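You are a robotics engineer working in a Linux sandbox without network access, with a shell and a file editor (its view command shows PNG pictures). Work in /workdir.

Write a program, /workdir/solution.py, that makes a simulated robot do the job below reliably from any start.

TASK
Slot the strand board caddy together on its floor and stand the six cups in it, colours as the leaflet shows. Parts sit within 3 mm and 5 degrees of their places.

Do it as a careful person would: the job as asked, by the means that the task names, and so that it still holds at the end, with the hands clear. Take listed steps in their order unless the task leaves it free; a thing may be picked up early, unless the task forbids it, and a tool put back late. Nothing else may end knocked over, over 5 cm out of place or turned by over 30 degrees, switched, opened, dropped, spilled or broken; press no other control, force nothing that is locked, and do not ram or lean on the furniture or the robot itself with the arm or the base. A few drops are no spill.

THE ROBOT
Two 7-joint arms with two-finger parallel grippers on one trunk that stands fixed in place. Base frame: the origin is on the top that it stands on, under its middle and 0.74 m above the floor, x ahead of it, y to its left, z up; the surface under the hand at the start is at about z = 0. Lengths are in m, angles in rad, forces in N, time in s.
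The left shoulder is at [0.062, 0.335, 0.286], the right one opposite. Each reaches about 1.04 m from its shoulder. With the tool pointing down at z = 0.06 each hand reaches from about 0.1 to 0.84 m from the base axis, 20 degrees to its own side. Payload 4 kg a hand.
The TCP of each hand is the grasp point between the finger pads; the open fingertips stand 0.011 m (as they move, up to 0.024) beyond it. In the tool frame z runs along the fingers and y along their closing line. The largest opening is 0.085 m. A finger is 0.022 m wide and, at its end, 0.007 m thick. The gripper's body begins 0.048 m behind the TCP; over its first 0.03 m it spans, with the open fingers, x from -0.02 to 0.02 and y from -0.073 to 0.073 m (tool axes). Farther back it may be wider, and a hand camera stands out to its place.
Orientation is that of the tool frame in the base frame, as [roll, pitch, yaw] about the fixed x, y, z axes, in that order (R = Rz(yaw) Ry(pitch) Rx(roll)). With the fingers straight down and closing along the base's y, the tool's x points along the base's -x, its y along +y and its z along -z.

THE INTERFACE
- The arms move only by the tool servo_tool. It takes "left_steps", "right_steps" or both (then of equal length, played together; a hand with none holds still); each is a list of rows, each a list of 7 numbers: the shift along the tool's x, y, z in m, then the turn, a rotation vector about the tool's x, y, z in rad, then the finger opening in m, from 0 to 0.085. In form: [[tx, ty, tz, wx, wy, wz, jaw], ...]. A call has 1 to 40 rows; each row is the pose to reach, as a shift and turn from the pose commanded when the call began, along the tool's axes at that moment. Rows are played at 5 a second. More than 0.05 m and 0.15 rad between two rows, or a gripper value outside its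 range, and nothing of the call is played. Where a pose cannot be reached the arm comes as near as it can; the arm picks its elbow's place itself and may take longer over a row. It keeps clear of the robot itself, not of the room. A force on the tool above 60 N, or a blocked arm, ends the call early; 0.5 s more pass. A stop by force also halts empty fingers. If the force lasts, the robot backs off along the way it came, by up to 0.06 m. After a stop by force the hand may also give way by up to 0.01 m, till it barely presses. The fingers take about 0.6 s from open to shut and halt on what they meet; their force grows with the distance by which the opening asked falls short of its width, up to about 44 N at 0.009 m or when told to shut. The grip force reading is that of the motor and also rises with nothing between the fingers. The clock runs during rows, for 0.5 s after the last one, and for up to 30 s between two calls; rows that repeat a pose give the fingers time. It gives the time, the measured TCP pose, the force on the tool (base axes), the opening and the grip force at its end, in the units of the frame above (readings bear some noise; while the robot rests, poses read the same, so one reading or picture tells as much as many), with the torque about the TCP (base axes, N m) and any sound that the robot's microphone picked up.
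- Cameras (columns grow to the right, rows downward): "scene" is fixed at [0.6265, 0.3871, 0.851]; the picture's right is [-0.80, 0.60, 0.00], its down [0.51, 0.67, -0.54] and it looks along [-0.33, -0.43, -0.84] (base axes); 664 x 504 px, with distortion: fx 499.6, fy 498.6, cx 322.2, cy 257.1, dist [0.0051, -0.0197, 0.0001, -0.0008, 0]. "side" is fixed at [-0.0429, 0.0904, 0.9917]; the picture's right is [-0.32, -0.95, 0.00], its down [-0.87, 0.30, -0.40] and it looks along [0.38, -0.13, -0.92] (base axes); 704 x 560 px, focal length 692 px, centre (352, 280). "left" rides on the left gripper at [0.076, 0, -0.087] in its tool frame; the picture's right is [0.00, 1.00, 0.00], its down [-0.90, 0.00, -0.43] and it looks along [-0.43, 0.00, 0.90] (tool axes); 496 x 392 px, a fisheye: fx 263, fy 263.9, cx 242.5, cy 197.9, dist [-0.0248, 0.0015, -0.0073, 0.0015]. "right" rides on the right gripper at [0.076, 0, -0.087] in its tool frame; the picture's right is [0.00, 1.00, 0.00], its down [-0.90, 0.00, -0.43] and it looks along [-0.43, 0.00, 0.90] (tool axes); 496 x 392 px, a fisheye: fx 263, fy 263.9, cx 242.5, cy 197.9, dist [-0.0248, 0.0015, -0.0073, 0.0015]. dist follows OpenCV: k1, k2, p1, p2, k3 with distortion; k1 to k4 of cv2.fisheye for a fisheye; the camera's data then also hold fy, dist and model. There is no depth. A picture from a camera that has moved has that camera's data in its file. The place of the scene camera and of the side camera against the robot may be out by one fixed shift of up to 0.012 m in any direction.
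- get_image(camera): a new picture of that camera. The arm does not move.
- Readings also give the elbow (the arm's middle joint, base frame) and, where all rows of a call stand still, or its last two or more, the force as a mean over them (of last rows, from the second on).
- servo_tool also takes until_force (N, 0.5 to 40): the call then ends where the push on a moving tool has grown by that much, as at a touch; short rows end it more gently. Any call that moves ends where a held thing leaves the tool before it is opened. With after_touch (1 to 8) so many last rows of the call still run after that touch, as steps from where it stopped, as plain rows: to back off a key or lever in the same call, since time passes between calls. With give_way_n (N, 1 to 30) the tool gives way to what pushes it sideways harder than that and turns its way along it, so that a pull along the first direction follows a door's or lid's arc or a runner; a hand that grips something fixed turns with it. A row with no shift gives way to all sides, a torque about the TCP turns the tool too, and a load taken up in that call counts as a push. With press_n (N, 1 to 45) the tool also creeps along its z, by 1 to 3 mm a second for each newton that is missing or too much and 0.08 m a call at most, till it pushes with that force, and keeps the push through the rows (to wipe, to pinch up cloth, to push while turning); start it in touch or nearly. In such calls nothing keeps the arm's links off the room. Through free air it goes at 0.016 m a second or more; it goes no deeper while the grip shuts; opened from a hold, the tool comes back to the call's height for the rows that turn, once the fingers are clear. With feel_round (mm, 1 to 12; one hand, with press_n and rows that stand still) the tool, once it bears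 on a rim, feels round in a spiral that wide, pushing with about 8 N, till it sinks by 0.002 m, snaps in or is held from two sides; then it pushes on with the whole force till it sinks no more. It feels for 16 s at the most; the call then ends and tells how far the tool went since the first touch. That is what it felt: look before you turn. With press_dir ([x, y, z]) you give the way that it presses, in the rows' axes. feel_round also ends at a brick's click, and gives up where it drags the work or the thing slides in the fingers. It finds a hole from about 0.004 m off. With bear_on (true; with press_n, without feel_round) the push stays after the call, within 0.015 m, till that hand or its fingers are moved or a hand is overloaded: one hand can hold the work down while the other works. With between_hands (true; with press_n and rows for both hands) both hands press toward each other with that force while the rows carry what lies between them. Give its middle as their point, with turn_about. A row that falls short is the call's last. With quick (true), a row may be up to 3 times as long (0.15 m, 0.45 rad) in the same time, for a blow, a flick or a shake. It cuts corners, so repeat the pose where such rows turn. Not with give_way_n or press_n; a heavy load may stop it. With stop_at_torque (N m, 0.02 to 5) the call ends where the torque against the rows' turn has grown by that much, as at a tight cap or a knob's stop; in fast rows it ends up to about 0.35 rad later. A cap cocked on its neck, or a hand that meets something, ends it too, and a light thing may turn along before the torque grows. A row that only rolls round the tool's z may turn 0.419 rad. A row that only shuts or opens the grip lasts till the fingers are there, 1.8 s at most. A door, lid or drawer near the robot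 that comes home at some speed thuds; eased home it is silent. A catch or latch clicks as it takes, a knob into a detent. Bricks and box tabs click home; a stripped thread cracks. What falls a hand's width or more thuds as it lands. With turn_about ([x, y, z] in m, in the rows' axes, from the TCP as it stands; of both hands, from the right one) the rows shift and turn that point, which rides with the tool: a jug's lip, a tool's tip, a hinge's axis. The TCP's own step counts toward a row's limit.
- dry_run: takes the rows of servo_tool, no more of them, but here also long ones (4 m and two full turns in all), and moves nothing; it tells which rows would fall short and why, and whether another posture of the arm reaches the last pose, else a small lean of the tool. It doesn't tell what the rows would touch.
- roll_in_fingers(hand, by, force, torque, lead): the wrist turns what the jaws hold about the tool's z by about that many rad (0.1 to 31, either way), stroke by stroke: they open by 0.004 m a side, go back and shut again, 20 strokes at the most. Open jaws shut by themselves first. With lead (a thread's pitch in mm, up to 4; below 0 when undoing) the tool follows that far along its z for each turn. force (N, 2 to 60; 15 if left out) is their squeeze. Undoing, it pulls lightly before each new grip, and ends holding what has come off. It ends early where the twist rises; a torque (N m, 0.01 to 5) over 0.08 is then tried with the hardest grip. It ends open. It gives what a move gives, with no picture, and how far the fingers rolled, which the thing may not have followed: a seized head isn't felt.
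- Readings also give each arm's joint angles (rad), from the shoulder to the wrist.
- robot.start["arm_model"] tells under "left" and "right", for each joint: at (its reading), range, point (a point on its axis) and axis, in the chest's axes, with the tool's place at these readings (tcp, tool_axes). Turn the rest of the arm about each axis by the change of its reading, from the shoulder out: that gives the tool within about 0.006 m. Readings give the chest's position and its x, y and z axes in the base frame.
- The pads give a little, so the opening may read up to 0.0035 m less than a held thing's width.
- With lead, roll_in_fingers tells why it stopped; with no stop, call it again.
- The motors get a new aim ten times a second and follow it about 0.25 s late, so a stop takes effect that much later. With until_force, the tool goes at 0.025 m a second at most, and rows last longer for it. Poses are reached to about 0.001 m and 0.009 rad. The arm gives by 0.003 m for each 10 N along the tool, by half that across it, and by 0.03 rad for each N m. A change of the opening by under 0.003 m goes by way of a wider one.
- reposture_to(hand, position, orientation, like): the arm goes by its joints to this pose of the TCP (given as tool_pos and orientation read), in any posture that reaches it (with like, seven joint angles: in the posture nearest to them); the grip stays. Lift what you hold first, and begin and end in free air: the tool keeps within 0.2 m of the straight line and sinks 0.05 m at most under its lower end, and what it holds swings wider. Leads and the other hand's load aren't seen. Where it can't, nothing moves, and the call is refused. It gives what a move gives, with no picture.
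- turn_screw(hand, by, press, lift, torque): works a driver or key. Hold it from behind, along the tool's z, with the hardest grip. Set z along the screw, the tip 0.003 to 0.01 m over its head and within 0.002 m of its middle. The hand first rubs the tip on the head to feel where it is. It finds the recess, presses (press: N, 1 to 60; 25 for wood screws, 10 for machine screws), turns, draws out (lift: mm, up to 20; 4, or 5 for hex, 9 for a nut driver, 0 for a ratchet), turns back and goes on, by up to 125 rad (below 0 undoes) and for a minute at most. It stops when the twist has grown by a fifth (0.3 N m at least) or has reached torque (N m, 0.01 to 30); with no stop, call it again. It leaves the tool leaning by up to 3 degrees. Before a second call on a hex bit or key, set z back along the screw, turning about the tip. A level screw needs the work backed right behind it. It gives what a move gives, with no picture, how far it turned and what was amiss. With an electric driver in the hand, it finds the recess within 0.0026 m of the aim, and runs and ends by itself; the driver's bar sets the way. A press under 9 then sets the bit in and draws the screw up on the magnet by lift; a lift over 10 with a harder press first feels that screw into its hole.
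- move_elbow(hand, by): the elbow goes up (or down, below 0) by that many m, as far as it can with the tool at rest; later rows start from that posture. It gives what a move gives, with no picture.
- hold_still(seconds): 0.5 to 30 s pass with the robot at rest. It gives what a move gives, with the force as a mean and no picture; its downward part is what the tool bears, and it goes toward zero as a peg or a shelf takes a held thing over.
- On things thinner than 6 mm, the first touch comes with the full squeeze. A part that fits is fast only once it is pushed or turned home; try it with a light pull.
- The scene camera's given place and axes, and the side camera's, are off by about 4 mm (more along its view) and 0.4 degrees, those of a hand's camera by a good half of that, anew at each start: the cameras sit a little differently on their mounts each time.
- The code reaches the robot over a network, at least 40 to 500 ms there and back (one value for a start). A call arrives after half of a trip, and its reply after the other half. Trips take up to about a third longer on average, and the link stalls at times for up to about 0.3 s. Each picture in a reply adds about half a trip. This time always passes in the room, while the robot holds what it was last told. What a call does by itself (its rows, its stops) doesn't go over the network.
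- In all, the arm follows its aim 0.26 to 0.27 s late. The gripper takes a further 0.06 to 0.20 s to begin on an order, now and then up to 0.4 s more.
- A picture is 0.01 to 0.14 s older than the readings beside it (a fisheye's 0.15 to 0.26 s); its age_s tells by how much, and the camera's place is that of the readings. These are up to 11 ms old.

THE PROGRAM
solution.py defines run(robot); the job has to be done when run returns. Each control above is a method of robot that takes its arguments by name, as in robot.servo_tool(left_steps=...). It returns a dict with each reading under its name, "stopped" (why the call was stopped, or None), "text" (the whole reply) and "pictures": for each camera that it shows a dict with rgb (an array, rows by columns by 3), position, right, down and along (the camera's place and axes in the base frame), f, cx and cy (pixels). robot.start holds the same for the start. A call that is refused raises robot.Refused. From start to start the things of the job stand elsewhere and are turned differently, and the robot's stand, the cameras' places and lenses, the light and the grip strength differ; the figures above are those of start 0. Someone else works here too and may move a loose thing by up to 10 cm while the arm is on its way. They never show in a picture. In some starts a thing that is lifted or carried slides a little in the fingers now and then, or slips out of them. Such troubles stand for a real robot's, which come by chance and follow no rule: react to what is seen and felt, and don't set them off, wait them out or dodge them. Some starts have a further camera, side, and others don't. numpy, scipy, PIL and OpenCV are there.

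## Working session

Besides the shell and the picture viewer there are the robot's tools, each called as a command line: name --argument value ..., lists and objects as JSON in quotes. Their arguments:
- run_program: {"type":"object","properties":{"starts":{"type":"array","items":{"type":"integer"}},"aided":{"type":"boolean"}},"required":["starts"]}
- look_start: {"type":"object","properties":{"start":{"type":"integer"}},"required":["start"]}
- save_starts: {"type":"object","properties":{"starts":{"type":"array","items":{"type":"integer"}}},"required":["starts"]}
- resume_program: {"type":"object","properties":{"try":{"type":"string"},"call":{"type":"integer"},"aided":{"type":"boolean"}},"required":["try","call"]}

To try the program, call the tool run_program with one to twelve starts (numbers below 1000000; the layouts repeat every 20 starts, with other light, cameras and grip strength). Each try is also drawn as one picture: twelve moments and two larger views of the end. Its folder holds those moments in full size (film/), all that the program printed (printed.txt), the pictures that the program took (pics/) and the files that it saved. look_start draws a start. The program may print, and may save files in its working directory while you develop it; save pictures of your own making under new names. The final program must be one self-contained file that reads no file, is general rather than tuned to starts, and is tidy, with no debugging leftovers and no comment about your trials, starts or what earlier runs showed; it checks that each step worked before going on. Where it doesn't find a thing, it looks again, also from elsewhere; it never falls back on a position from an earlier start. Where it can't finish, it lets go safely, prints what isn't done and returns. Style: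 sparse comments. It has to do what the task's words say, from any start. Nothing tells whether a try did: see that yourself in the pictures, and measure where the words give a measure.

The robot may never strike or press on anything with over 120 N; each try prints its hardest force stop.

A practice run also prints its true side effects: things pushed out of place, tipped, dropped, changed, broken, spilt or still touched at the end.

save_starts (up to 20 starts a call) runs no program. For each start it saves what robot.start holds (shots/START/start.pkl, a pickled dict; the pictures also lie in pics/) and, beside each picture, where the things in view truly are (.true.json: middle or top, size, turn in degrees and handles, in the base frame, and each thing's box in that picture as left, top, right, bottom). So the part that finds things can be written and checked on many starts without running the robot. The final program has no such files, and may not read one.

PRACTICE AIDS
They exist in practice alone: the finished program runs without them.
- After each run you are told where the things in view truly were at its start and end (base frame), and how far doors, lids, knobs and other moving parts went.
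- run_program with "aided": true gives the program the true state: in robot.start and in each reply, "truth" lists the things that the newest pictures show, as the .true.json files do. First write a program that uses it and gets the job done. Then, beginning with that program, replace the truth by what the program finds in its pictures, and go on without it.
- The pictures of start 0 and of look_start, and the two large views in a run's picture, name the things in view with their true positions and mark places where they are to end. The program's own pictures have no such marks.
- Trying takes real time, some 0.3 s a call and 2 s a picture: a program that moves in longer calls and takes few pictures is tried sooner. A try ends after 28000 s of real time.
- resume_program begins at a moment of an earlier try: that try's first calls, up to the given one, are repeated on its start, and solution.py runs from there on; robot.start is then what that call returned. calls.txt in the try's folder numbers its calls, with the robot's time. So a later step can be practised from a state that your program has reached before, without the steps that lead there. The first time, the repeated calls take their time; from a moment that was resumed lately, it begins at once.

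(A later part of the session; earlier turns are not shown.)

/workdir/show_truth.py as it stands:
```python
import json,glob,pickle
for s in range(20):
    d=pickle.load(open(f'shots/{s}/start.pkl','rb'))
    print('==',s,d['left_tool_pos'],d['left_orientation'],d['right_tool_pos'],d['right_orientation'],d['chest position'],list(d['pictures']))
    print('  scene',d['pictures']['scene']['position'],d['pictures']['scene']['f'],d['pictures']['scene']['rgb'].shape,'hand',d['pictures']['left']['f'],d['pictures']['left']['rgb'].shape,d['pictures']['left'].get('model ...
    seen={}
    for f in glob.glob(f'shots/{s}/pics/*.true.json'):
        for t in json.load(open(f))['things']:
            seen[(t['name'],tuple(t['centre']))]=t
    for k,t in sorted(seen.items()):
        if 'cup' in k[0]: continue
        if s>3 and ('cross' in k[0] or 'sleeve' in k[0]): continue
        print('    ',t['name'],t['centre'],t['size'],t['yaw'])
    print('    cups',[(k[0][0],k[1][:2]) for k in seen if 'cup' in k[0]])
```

View /workdir/v/scene_0.png

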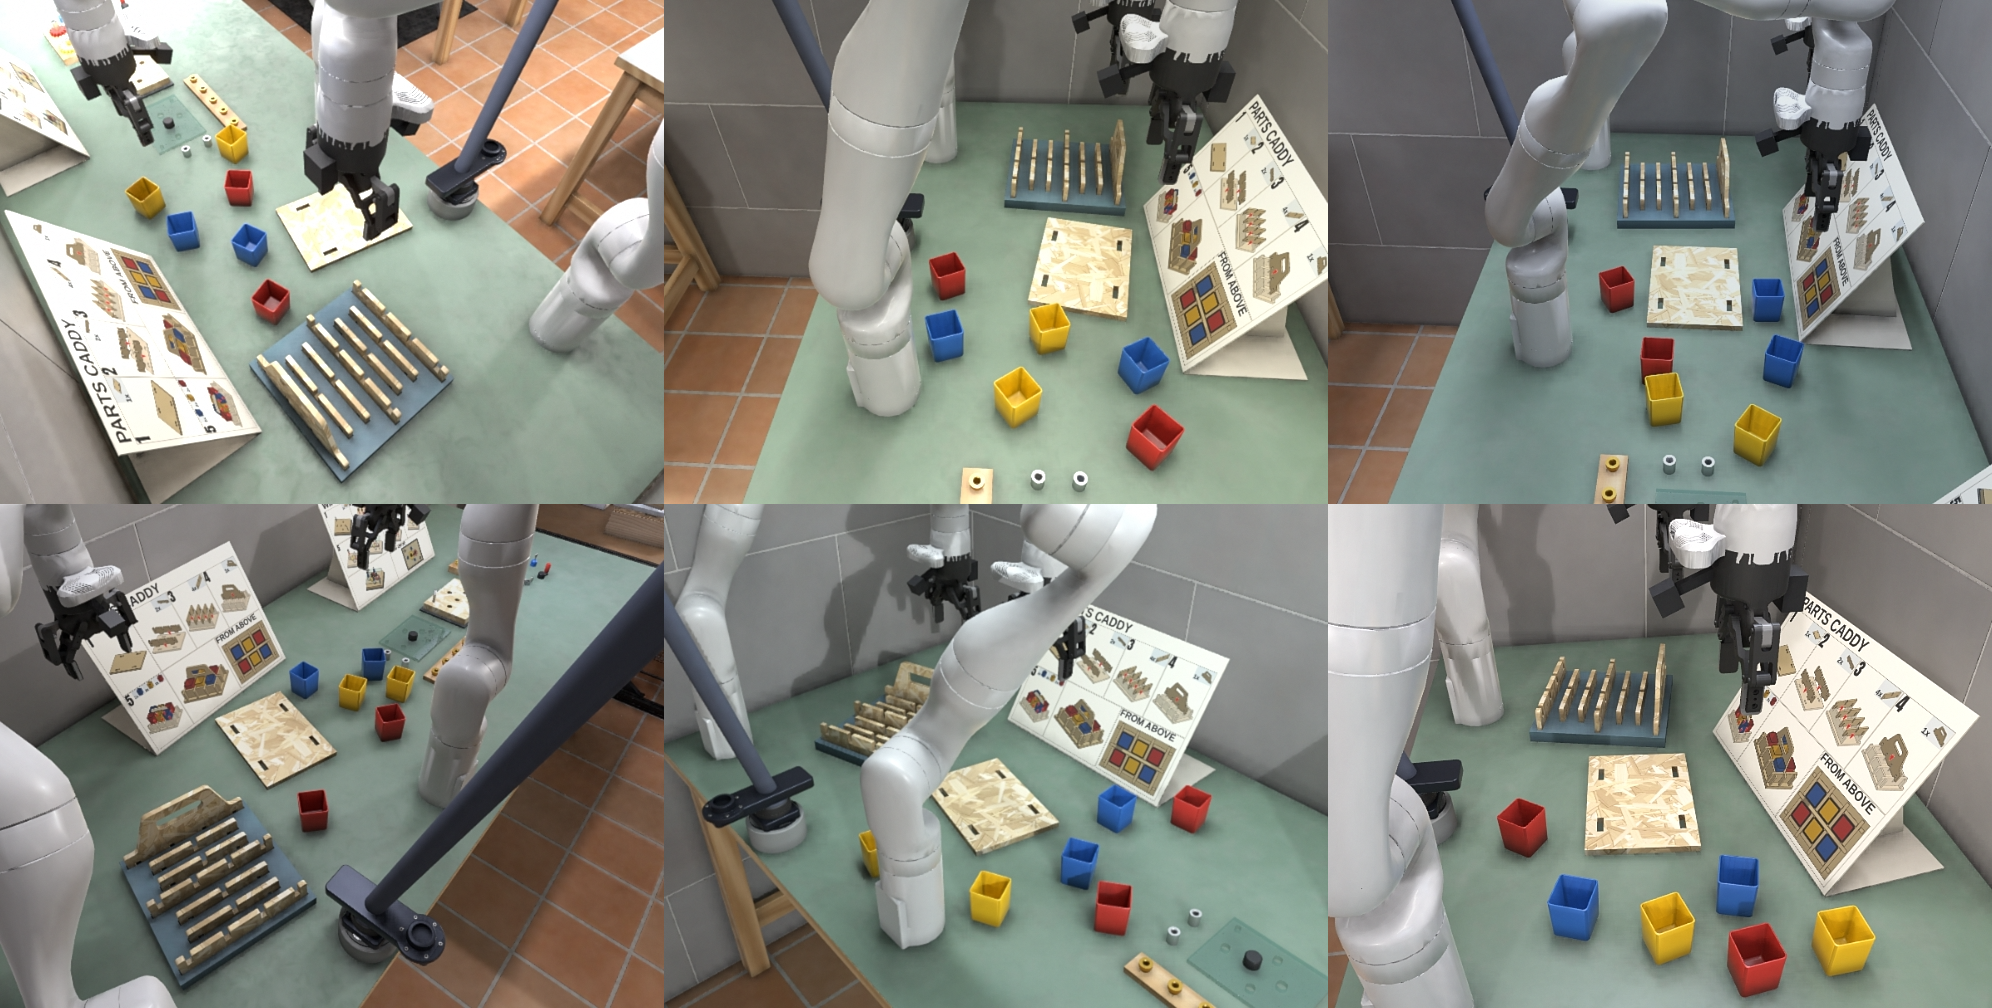

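View /workdir/v/scene_1.png

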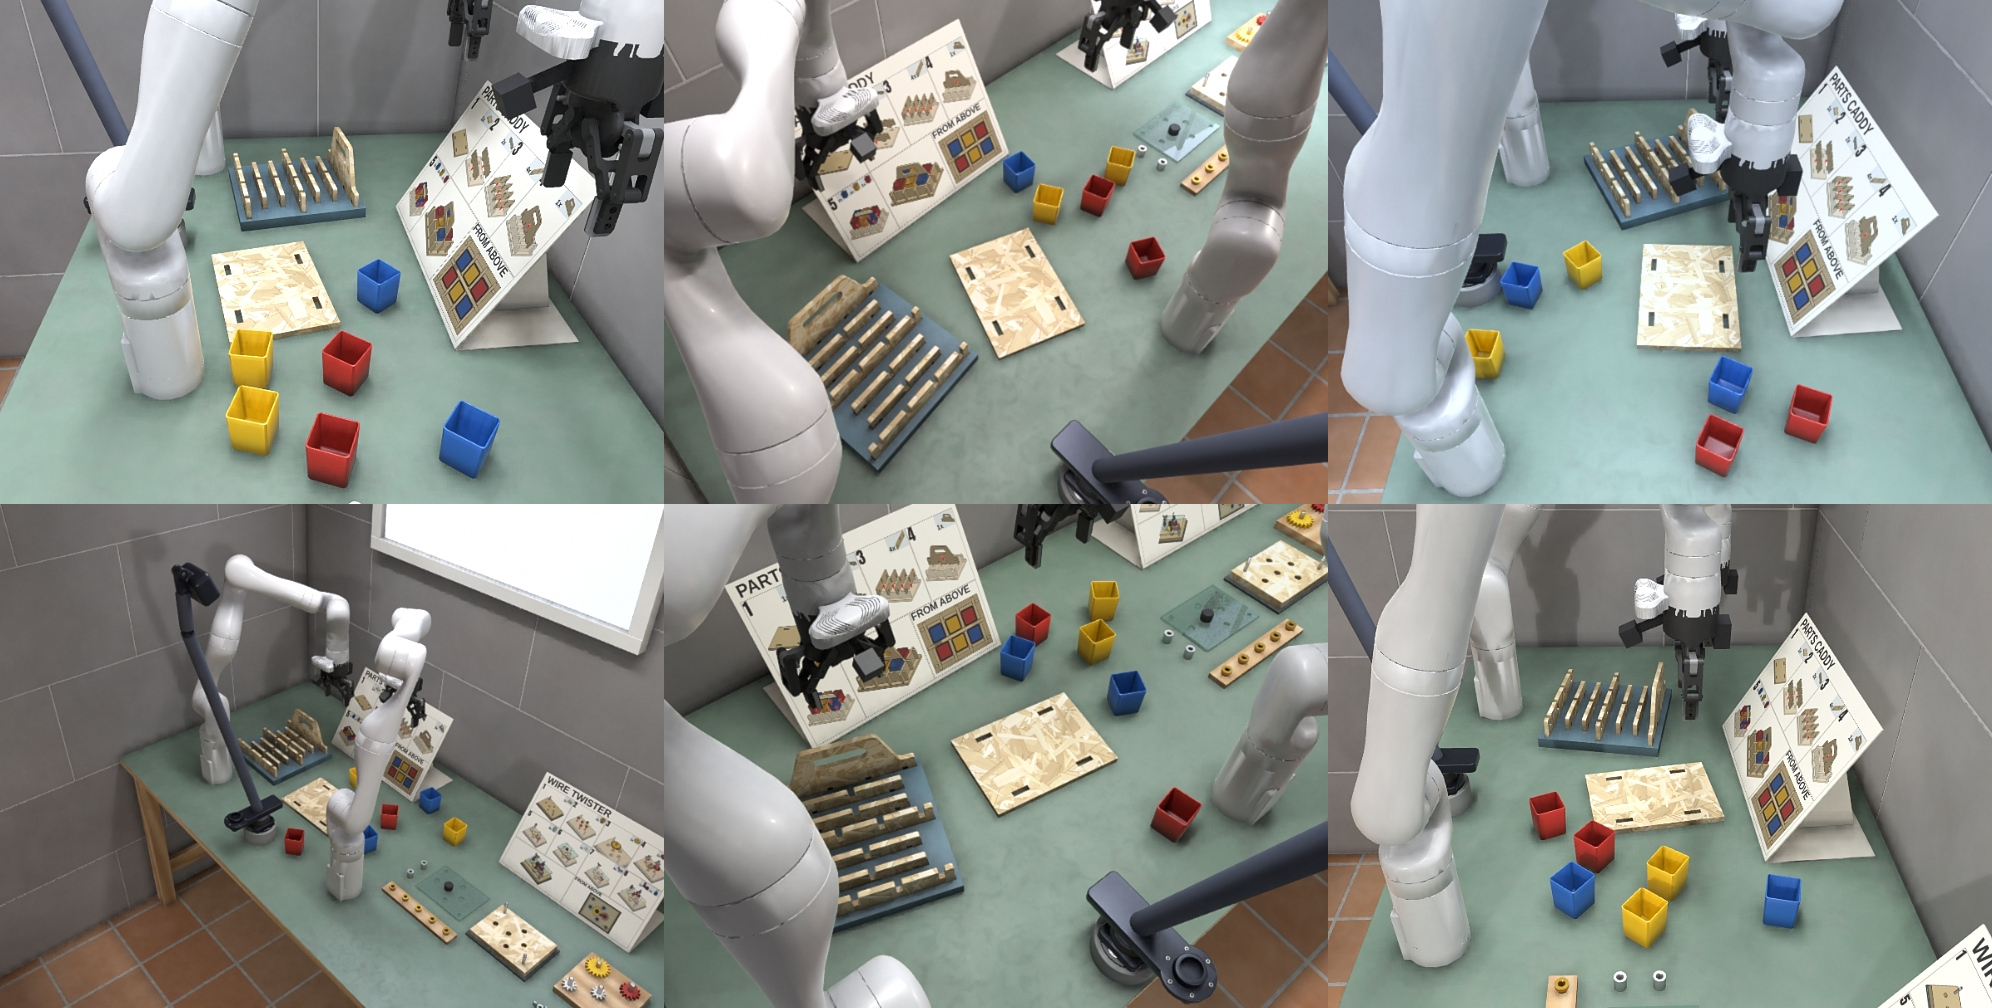

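View /workdir/v/scene_2.png

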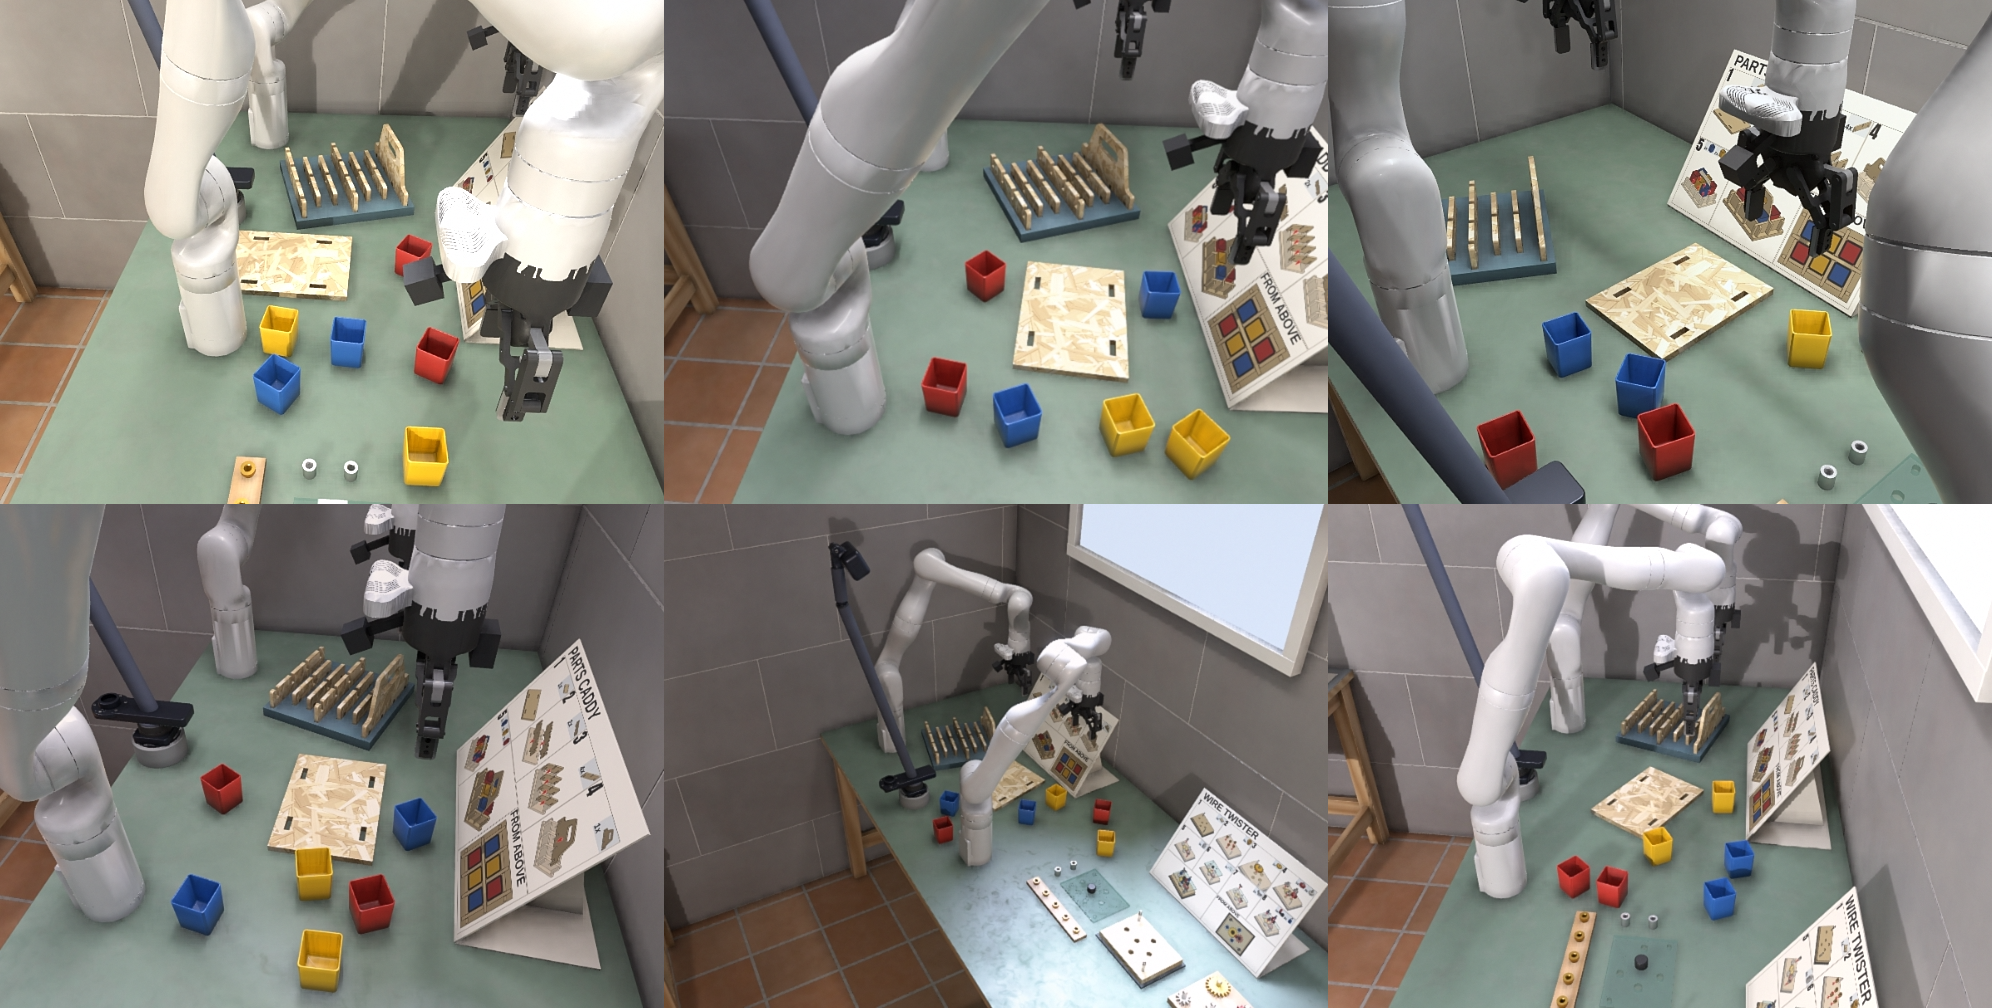

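```bash
cd /workdir; cat > base.py <<'E'
import numpy as np, cv2, pickle
from scipy.spatial.transform import Rotation as Rot

def rpy(o): return Rot.from_euler('xyz', o).as_matrix()
def Rz(a): return Rot.from_rotvec([0,0,a]).as_matrix()
def Ry(a): return Rot.from_rotvec([0,a,0]).as_matrix()
def Rx(a): return Rot.from_rotvec([a,0,0]).as_matrix()
DOWN = np.diag([-1.,1.,-1.])

class Bot:
    def __init__(s, robot):
        s.r = robot; s.last = robot.start
        s.jaw = {h: 0.085 for h in ('left','right')}
        s.n = 0
    def pose(s, h):
        return np.array(s.last[h+'_tool_pos']), rpy(s.last[h+'_orientation'])
    def move(s, h, p, R, jaw=None, step=0.04, astep=0.12, **kw):
        if jaw is not None: s.jaw[h] = jaw
        while True:
            p0, R0 = s.pose(h)
            d = R0.T @ (np.array(p) - p0); w = Rot.from_matrix(R0.T @ R).as_rotvec()
            n = int(max(np.ceil(np.linalg.norm(d)/step), np.ceil(np.linalg.norm(w)/astep), 1))
            rows = [[*(d*i/n), *(w*i/n), s.jaw[h]] for i in range(1, min(n,40)+1)]
            s.last = s.r.servo_tool(**{h+'_steps': [[float(x) for x in r] for r in rows]}, **kw)
            if n <= 40 or s.last['stopped']: break
        p1, R1 = s.pose(h)
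        print('move', h, np.round(p,4), 'err', np.round((p1-p)*1000,1), np.round(Rot.from_matrix(R1@R.T).as_rotvec(),4), s.last['stopped'], list(s.last['pictures']), s.last['t'])
        return s.last
    def shot(s, cam, name):
        r = s.r.get_image(camera=cam)
        s.last = r
        pickle.dump(r, open(name+'.pkl','wb'))
        return r['pictures'][cam]
E
cat base.py > solution.py; cat >> solution.py <<'E'

def look_R(yaw, pitch):
    # camera looks along heading yaw, pitch below the horizon
    return Rz(yaw) @ Ry(-(np.pi/2 - pitch - 0.445)) @ DOWN

def cam_at(b, h, c, yaw, pitch, jaw=None):
    R = look_R(yaw, pitch)
    b.move(h, np.array(c) - R @ np.array([0.076,0,-0.087]), R, jaw)

def run(robot):
    b = Bot(robot)
    print([m for m in dir(robot) if not m.startswith('_')])
    b.move('left', [0.35,0.35,0.35], DOWN)
    print(b.last['text'])
    # leaflet at (0.61,-0.074)
    for i,(y,z) in enumerate([(-0.074,0.27),(0.06,0.3),(-0.04,0.3),(-0.12,0.3),(-0.22,0.3)]):
        cam_at(b,'right',[0.40 if i==0 else 0.47,y,z+0.04],0,np.radians(50))
        b.shot('right',f'leaf{i}')
    print(b.last['text'])
    for i,(y,z) in enumerate([(-0.2,0.2),(-0.07,0.2),(0.05,0.2)]):
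        cam_at(b,'right',[0.41,y,z],0,np.radians(50))
        b.shot('right',f'leafl{i}')
    b.move('right',[0.35,-0.3,0.3],DOWN)
    b.move('left', [0.35,0.24,0.3], DOWN)
    b.shot('left','rack0')
    cam_at(b,'left',[0.13,0.25,0.22],np.radians(-4),np.radians(55))
    b.shot('left','rack1')
    cam_at(b,'left',[0.30,0.24,0.28],np.radians(-4),np.radians(55))
    b.shot('left','rack2')
E
```

```text
(no output)
```

run_program --starts '[1]' --aided true

```text
start 1: the program crashed; ended at 6 s after 3 calls; force stops 0; side effects: none; picture: runs/002_start1/film.png
truly, at the start (base frame, m): caddy floor middle [0.375, -0.048, 0.006], turned 79.0 degrees; caddy side middle [0.249, 0.245, 0.034], turned -94.0 degrees; caddy side middle [0.357, 0.238, 0.034], turned -94.0 degrees; cross board middle [0.285, 0.243, 0.028], turned -94.0 degrees; cross board middle [0.321, 0.24, 0.028], turned -94.0 degrees; cross board middle [0.393, 0.235, 0.028], turned -94.0 degrees; cross board middle [0.429, 0.233, 0.028], turned -94.0 degrees; handle board middle [0.465, 0.23, 0.066], turned -94.0 degrees; red parts cup middle [0.437, -0.41, 0.031], turned 43.0 degrees; red parts cup middle [0.127, -0.116, 0.031], turned 116.0 degrees; yellow parts cup middle [0.301, -0.227, 0.031], turned -161.0 degrees; yellow parts cup middle [0.251, -0.356, 0.031], turned 126.0 degrees; blue parts cup middle [0.44, -0.292, 0.031], turned 30.0 degrees; blue parts cup middle [0.136, -0.248, 0.031], turned -160.0 degrees; slotted board holder middle [0.357, 0.238, 0.011], turned -94.0 degrees; caddy leaflet middle [0.61, -0.074, 0.133], turned -91.0 degrees
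truly, at the end (base frame, m): caddy floor middle [0.375, -0.048, 0.006], turned 79.0 degrees; caddy side middle [0.249, 0.245, 0.034], turned -94.0 degrees; caddy side middle [0.357, 0.238, 0.034], turned -94.0 degrees; cross board middle [0.285, 0.243, 0.028], turned -94.0 degrees; cross board middle [0.321, 0.24, 0.028], turned -94.0 degrees; cross board middle [0.393, 0.235, 0.028], turned -94.0 degrees; cross board middle [0.429, 0.233, 0.028], turned -94.0 degrees; handle board middle [0.465, 0.23, 0.066], turned -94.0 degrees; red parts cup middle [0.437, -0.41, 0.031], turned 43.0 degrees; red parts cup middle [0.127, -0.116, 0.031], turned 116.0 degrees; yellow parts cup middle [0.301, -0.227, 0.031], turned -161.0 degrees; yellow parts cup middle [0.251, -0.356, 0.031], turned 126.0 degrees; blue parts cup middle [0.44, -0.292, 0.031], turned 30.0 degrees; blue parts cup middle [0.136, -0.248, 0.031], turned -160.0 degrees; caddy leaflet middle [0.61, -0.074, 0.133], turned -91.0 degrees; slotted board holder middle [0.357, 0.238, 0.011], turned -94.0 degrees
['Refused', 'start']
move left [0.35 0.35 0.35] err [ 0.3 -0.2 -0.7] [-0.0006 -0.003   0.0006] None [] 3.4
t: 3.4
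left_tool_pos: [0.3503, 0.3498, 0.3493]
left_orientation: [-3.141, 0.003, -3.141]
left_force: [0.6, 0.5, -1.1]
left_moment: [-0.04, 0.01, 0.02]
left_opening: 0.0852
left_grasp_force: 0.0
left_joint angles: [-1.682, 0.164, -1.765, 1.745, 0.162, 1.426, 3.033]
left_elbow: [0.0396, 0.3907, 0.7024]
right_tool_pos: [0.4243, -0.1771, 0.3326]
right_orientation: [3.14, 0.0, 3.14]
right_force: [0.3, 0.9, -0.7]
right_moment: [-0.03, -0.01, 0.01]
right_opening: 0.085
right_grasp_force: 0.0
right_joint angles: [-0.22, 0.298, -0.827, 1.524, 0.222, 1.415, 2.52]
right_elbow: [0.1747, -0.3638, 0.6875]
left joints allow a turn about the tool's z of: [1.047, -6.283]
chest position: [0.0, 0.0, 0.2858]
chest axes: [[1.0, 0.0, 0.0], [0.0, 1.0, 0.0], [0.0, 0.0, 1.0]]
move right [ 0.4954 -0.074   0.2448] err [ 0.  -0.3  0.4] [-0.0054  0.0041 -0.0008] None [] 5.0
Traceback (most recent call last):
  File "solution.py", line 50, in run
    cam_at(b,'right',[0.40 if i==0 else 0.47,y,z+0.04],0,np.radians(50))
    ~~~~~~^^^^^^^^^^^^^^^^^^^^^^^^^^^^^^^^^^^^^^^^^^^^^^^^^^^^^^^^^^^^^^
  File "solution.py", line 41, in cam_at
    b.move(h, np.array(c) - R @ np.array([0.076,0,-0.087]), R, jaw)
    ~~~~~~^^^^^^^^^^^^^^^^^^^^^^^^^^^^^^^^^^^^^^^^^^^^^^^^^^^^^^^^^
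  File "solution.py", line 20, in move
    p0, R0 = s.pose(h)
             ~~~~~~^^^
  File "solution.py", line 16, in pose
    return np.array(s.last[h+'_tool_pos']), rpy(s.last[h+'_orientation'])
                    ~~~~~~^^^^^^^^^^^^^^^
KeyError: 'right_tool_pos'
```

```bash
cd /workdir; sed -i 's/        s.last = r$/        print({k:v for k,v in r.items() if k not in ("pictures","truth")}) if s.n==0 else None; s.n+=1/; s/pickle.dump(r, open/pickle.dump((r,s.last), open/' base.py solution.py; grep -n "s.n" solution.py; ls runs/002_start1 runs/002_start1/*
```

```text
1:import numpy as np, cv2, pickle
14:        s.n = 0
18:        if jaw is not None: s.jaw[h] = jaw
31:        print({k:v for k,v in r.items() if k not in ("pictures","truth")}) if s.n==0 else None; s.n+=1
runs/002_start1/calls.txt
runs/002_start1/film.png
runs/002_start1/leaf0.pkl
runs/002_start1/printed.txt
runs/002_start1/solution.py

runs/002_start1:
calls.txt
film
film.png
leaf0.pkl
pics
printed.txt
solution.py

runs/002_start1/film:
00_0s.png
01_0s.png
02_0s.png
03_5s.png
04_5s.png
05_5s.png
06_5s.png
07_5s.png
08_5s.png
09_6s.png
10_6s.png
11_6s.png

runs/002_start1/pics:
000_left.json
000_left.png
000_right.json
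000_right.png
000_scene.json
000_scene.png
000_side.json
000_side.png
004_right.json
004_right.png
```

run_program --starts '[1]' --aided true

```text
start 1: the program ran to its end; ended at 29 s after 24 calls; force stops 0; side effects: none; picture: runs/003_start1/film.png
truly, at the start (base frame, m): caddy floor middle [0.375, -0.048, 0.006], turned 79.0 degrees; caddy side middle [0.249, 0.245, 0.034], turned -94.0 degrees; caddy side middle [0.357, 0.238, 0.034], turned -94.0 degrees; cross board middle [0.285, 0.243, 0.028], turned -94.0 degrees; cross board middle [0.321, 0.24, 0.028], turned -94.0 degrees; cross board middle [0.393, 0.235, 0.028], turned -94.0 degrees; cross board middle [0.429, 0.233, 0.028], turned -94.0 degrees; handle board middle [0.465, 0.23, 0.066], turned -94.0 degrees; red parts cup middle [0.437, -0.41, 0.031], turned 43.0 degrees; red parts cup middle [0.127, -0.116, 0.031], turned 116.0 degrees; yellow parts cup middle [0.301, -0.227, 0.031], turned -161.0 degrees; yellow parts cup middle [0.251, -0.356, 0.031], turned 126.0 degrees; blue parts cup middle [0.44, -0.292, 0.031], turned 30.0 degrees; blue parts cup middle [0.136, -0.248, 0.031], turned -160.0 degrees; slotted board holder middle [0.357, 0.238, 0.011], turned -94.0 degrees; caddy leaflet middle [0.61, -0.074, 0.133], turned -91.0 degrees
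truly, at the end (base frame, m): caddy floor middle [0.375, -0.048, 0.006], turned 79.0 degrees; caddy side middle [0.249, 0.245, 0.034], turned -94.0 degrees; caddy side middle [0.357, 0.238, 0.034], turned -94.0 degrees; cross board middle [0.285, 0.243, 0.028], turned -94.0 degrees; cross board middle [0.321, 0.24, 0.028], turned -94.0 degrees; cross board middle [0.393, 0.235, 0.028], turned -94.0 degrees; cross board middle [0.429, 0.233, 0.028], turned -94.0 degrees; handle board middle [0.465, 0.23, 0.066], turned -94.0 degrees; red parts cup middle [0.437, -0.41, 0.031], turned 43.0 degrees; red parts cup middle [0.127, -0.116, 0.031], turned 116.0 degrees; yellow parts cup middle [0.301, -0.227, 0.031], turned -161.0 degrees; yellow parts cup middle [0.251, -0.356, 0.031], turned 126.0 degrees; blue parts cup middle [0.44, -0.292, 0.031], turned 30.0 degrees; blue parts cup middle [0.136, -0.248, 0.031], turned -160.0 degrees; slotted board holder middle [0.357, 0.238, 0.011], turned -94.0 degrees; spacer sleeve middle [0.335, -0.465, 0.011], turned -90.0 degrees

left_joint angles: [-1.665, 0.168, -1.756, 1.744, 0.166, 1.428, 3.028]
left_elbow: [0.0406, 0.3937, 0.7024]
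right_tool_pos: [0.4243, -0.1771, 0.3326]
right_orientation: [3.14, 0.0, 3.14]
right_force: [0.3, 0.9, -0.7]
right_moment: [-0.02, -0.01, 0.01]
right_opening: 0.085
right_grasp_force: 0.0
right_joint angles: [-0.22, 0.298, -0.827, 1.524, 0.222, 1.415, 2.52]
right_elbow: [0.1747, -0.3638, 0.6875]
left joints allow a turn about the tool's z of: [1.047, -6.283]
chest position: [0.0, 0.0, 0.2858]
chest axes: [[1.0, 0.0, 0.0], [0.0, 1.0, 0.0], [0.0, 0.0, 1.0]]
move right [ 0.4954 -0.074   0.2448] err [-0.1  0.   0.6] [-0.0015  0.0051 -0.002 ] None [] 5.0
{'stopped': None, 'text': 'taken', 'taken': ''}
move right [0.5654 0.06   0.2748] err [-0.2  0.5 -0. ] [-0.0006 -0.0029  0.0054] None [] 6.9
move right [ 0.5654 -0.04    0.2748] err [-1.4  0.2  1.1] [ 0.0035 -0.0069 -0.0007] None [] 8.8
move right [ 0.5654 -0.12    0.2748] err [-0.3 -0.8 -0.6] [-0.0006  0.0011 -0.0017] None [] 10.6
move right [ 0.5654 -0.22    0.2748] err [-0.6  0.9 -0.3] [-0.0006  0.0001 -0.0017] None [] 12.4
t: 12.4
left_tool_pos: [0.3506, 0.3492, 0.3491]
left_orientation: [-3.141, 0.0, 3.14]
left_force: [0.4, 1.0, -0.1]
left_moment: [0.03, 0.02, 0.05]
left_opening: 0.0852
left_grasp_force: 0.0
left_joint angles: [-1.658, 0.166, -1.749, 1.744, 0.166, 1.429, 3.028]
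left_elbow: [0.0418, 0.394, 0.7027]
right_tool_pos: [0.5648, -0.2191, 0.2745]
right_orientation: [-3.141, 0.253, 3.14]
right_force: [-0.1, 0.2, 0.2]
right_moment: [0.03, 0.0, 0.01]
right_opening: 0.085
right_grasp_force: 0.0
right_joint angles: [-0.248, 0.457, -0.752, 1.541, 0.471, 1.059, 2.531]
right_elbow: [0.2323, -0.3833, 0.6635]
right joints allow a turn about the tool's z of: [6.283, -1.047]
chest position: [0.0, 0.0, 0.2858]
chest axes: [[1.0, 0.0, 0.0], [0.0, 1.0, 0.0], [0.0, 0.0, 1.0]]
move right [ 0.5054 -0.2     0.1348] err [ 0.7 -0.4  1.1] [-0.0035  0.0001 -0.0025] None [] 14.3
move right [ 0.5054 -0.07    0.1348] err [-0.1 -1.1 -0.6] [-0.0035  0.0031  0.0037] None [] 16.3
move right [0.5054 0.05   0.1348] err [-0.4  0.2  0.2] [ 0.0015 -0.0019  0.001 ] None [] 18.3
move right [ 0.35 -0.3   0.3 ] err [-0.4 -0.9 -0.8] [ 0.0116 -0.003  -0.0006] None [] 21.7
move left [0.35 0.24 0.3 ] err [-0.5  0.   1.3] [0.0006 0.002  0.0016] None [] 23.4
move left [0.2191 0.2438 0.1467] err [13.5 -1.3 14.9] [0.0017 0.0178 0.0103] None [] 25.9
move left [0.3891 0.2338 0.2067] err [1.  0.  0.8] [-0.0034  0.0021 -0.0024] None [] 28.2
```

```bash
cd /workdir; cat > vis.py <<'E'
import numpy as np, cv2, pickle, json
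def project(cam, P):
    P=np.asarray(P,float)-np.asarray(cam['position'])
    x=P@np.asarray(cam['right']); y=P@np.asarray(cam['down']); z=P@np.asarray(cam['along'])
    fx=cam['f']; fy=cam.get('fy',fx); k=cam.get('dist')
    if cam.get('model')=='fisheye':
        r=np.hypot(x,y)+1e-12; t=np.arctan2(r,z); t2=t*t
        d=t*(1+t2*(k[0]+t2*(k[1]+t2*(k[2]+t2*k[3]))))/r
        u,v=x*d,y*d
    else:
        u,v=x/z,y/z
        if k is not None:
            r2=u*u+v*v; g=1+r2*(k[0]+r2*(k[1]+r2*k[4]))
            u,v=u*g+2*k[2]*u*v+k[3]*(r2+2*u*u), v*g+k[2]*(r2+2*v*v)+2*k[3]*u*v
    return np.stack([fx*u+cam['cx'],fy*v+cam['cy']],-1)
def plane(cam,o,ex,ey,w,h,res):
    a=np.arange(int(w/res))*res; b=np.arange(int(h/res))*res
    P=np.asarray(o)+a[None,:,None]*np.asarray(ex)+b[:,None,None]*np.asarray(ey)
    uv=project(cam,P).astype(np.float32)
    return cv2.remap(np.ascontiguousarray(cam['rgb']),uv[...,0],uv[...,1],cv2.INTER_CUBIC)
def load(p):
    r,l=pickle.load(open(p,'rb')); return list(r['pictures'].values())[0],l
def save(p,im): cv2.imwrite(p,np.ascontiguousarray(im[...,::-1]))
def loadpic(png):
    c=json.load(open(png[:-4]+'.json')); c={k:(np.array(v) if isinstance(v,list) else v) for k,v in c.items()}
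    c['rgb']=np.ascontiguousarray(cv2.imread(png)[...,::-1]); return c
E
python3 -c "
from vis import *
ims=[cv2.resize(load(f'runs/003_start1/{n}.pkl')[0]['rgb'],None,fx=1.6,fy=1.6,interpolation=cv2.INTER_CUBIC) for n in ['leaf1','leaf2','leaf3','leaf4']]
save('v/a.png',np.vstack([np.hstack(ims[:2]),np.hstack(ims[2:])]))
ims=[cv2.resize(load(f'runs/003_start1/{n}.pkl')[0]['rgb'],None,fx=1.6,fy=1.6,interpolation=cv2.INTER_CUBIC) for n in ['leafl1','rack0','rack1','rack2']]
save('v/b.png',np.vstack([np.hstack(ims[:2]),np.hstack(ims[2:])]))
"
```

```text
(no output)
```

View /workdir/v/a.png

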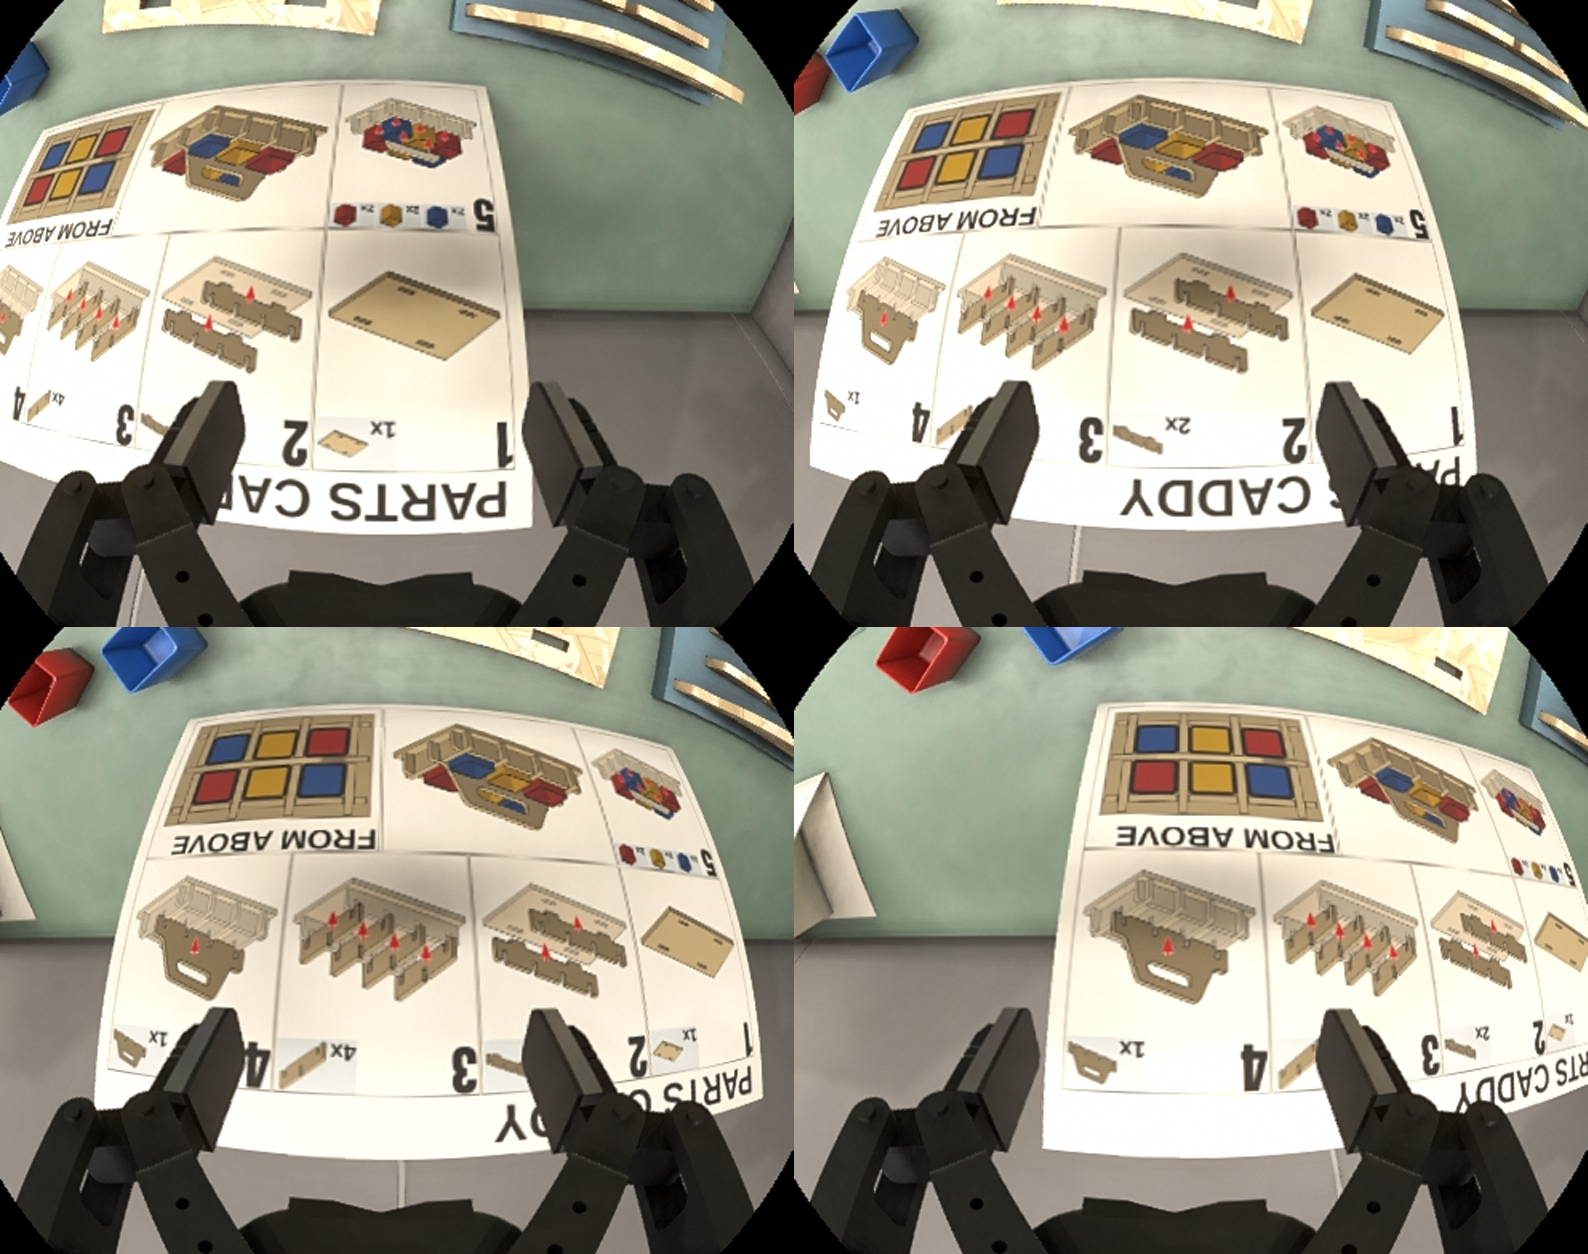

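View /workdir/v/b.png

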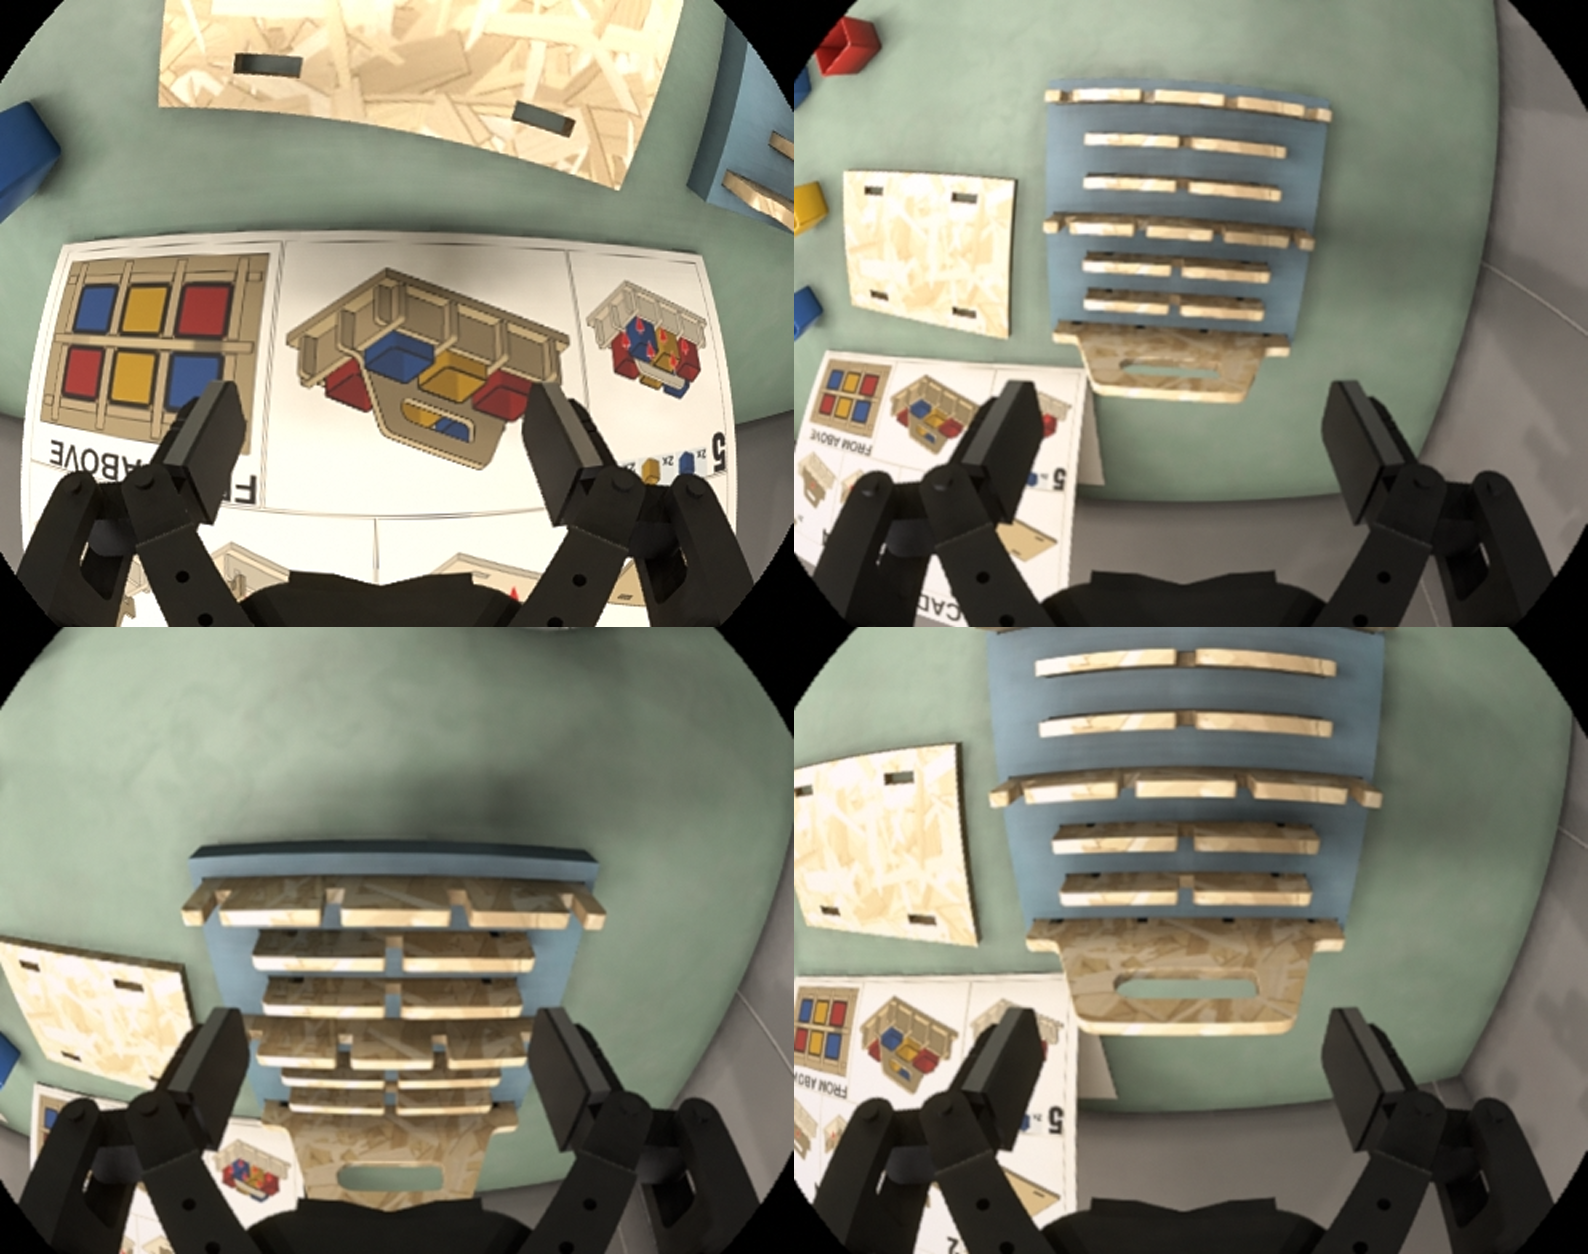

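```bash
cd /workdir
cat base.py > solution.py; cat >> solution.py <<'E'

def look_R(yaw, pitch):
    return Rz(yaw) @ Ry(-(np.pi/2 - pitch - 0.445)) @ DOWN

def cam_at(b, h, c, yaw, pitch, jaw=None):
    R = look_R(yaw, pitch)
    b.move(h, np.array(c) - R @ np.array([0.076,0,-0.087]), R, jaw)

def grip(b,h,jaw):
    b.jaw[h]=jaw
    b.last=b.r.servo_tool(**{h+'_steps':[[0,0,0,0,0,0,jaw]]*3})
    print('grip',b.last[h+'_opening'],b.last[h+'_grasp_force'],b.last[h+'_force'],b.last[h+'_tool_pos'])

def run(robot):
    b = Bot(robot)
    yaw=np.radians(-82)
    R=Rz(yaw)@DOWN
    b.move('left',[0.45,0.05,0.3],Rz(-0.7)@DOWN)
    b.move('left',[0.38,0.12,0.25],R,0.022)
    print(robot.dry_run(left_steps=[[0,0,0.2,0,0,0,0.02],[0,-0.2,0.2,0,0,0,0.02],[0,-0.2,0,0,0,2.0,0.02]]))
    b.move('right',[0.40,-0.25,0.3],Rz(0.8)@DOWN)
    cam_at(b,'right',[0.38,-0.15,0.30],np.pi/2,np.radians(25))
    print(b.last['text'])
    for name,(x,y,top) in dict(side=(0.271,0.106,0.061),cross=(0.3067,0.1113,0.05),handle=(0.485,0.137,0.126)).items():
        b.move('left',[x,y,0.22],R,0.022)
        b.shot('left',name+'_above')
        b.move('left',[x,y,top+0.04],R)
        b.shot('left',name+'_near')
        b.move('left',[x,y,top+0.004],R,step=0.01,until_force=10)
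        b.shot('left',name+'_open')
        grip(b,'left',0.0)
        b.shot('left',name+'_shut')
        p,Rg=b.pose('left')
        b.move('left',p+[0,0,0.03],Rg,step=0.005)
        print(b.last['left_force'])
        b.move('left',[x,y,0.26],Rg)
        b.shot('left',name+'_up')
        b.move('left',[0.38,0.05,0.27],DOWN)
        b.shot('right',name+'_face0')
        b.move('left',[0.38,-0.01,0.30],DOWN@Rx(-0.3))
        b.shot('right',name+'_face1')
        b.move('left',[0.44,-0.02,0.32 if name!='handle' else 0.35],DOWN@Rx(-0.3))
        b.shot('right',name+'_face2')
        b.move('left',[0.38,0.07,0.27],DOWN)
        if name=='side':
            b.move('left',[0.38,0.12,0.2],DOWN)
            b.shot('right','grip0')
            b.move('left',[0.38,0.12,0.2],Rz(-np.pi/2)@DOWN)
            b.shot('right','grip1')
        b.move('left',[x,y,0.26],Rg)
        b.move('left',p+[0,0,0.03],Rg)
        b.move('left',p+[0,0,0.02],Rg)
        b.move('left',p,Rg,step=0.005,until_force=10)
        print(b.last['text'])
        grip(b,'left',0.022)
        b.move('left',[x,y,0.22],R)
E
```

```text
(no output)
```

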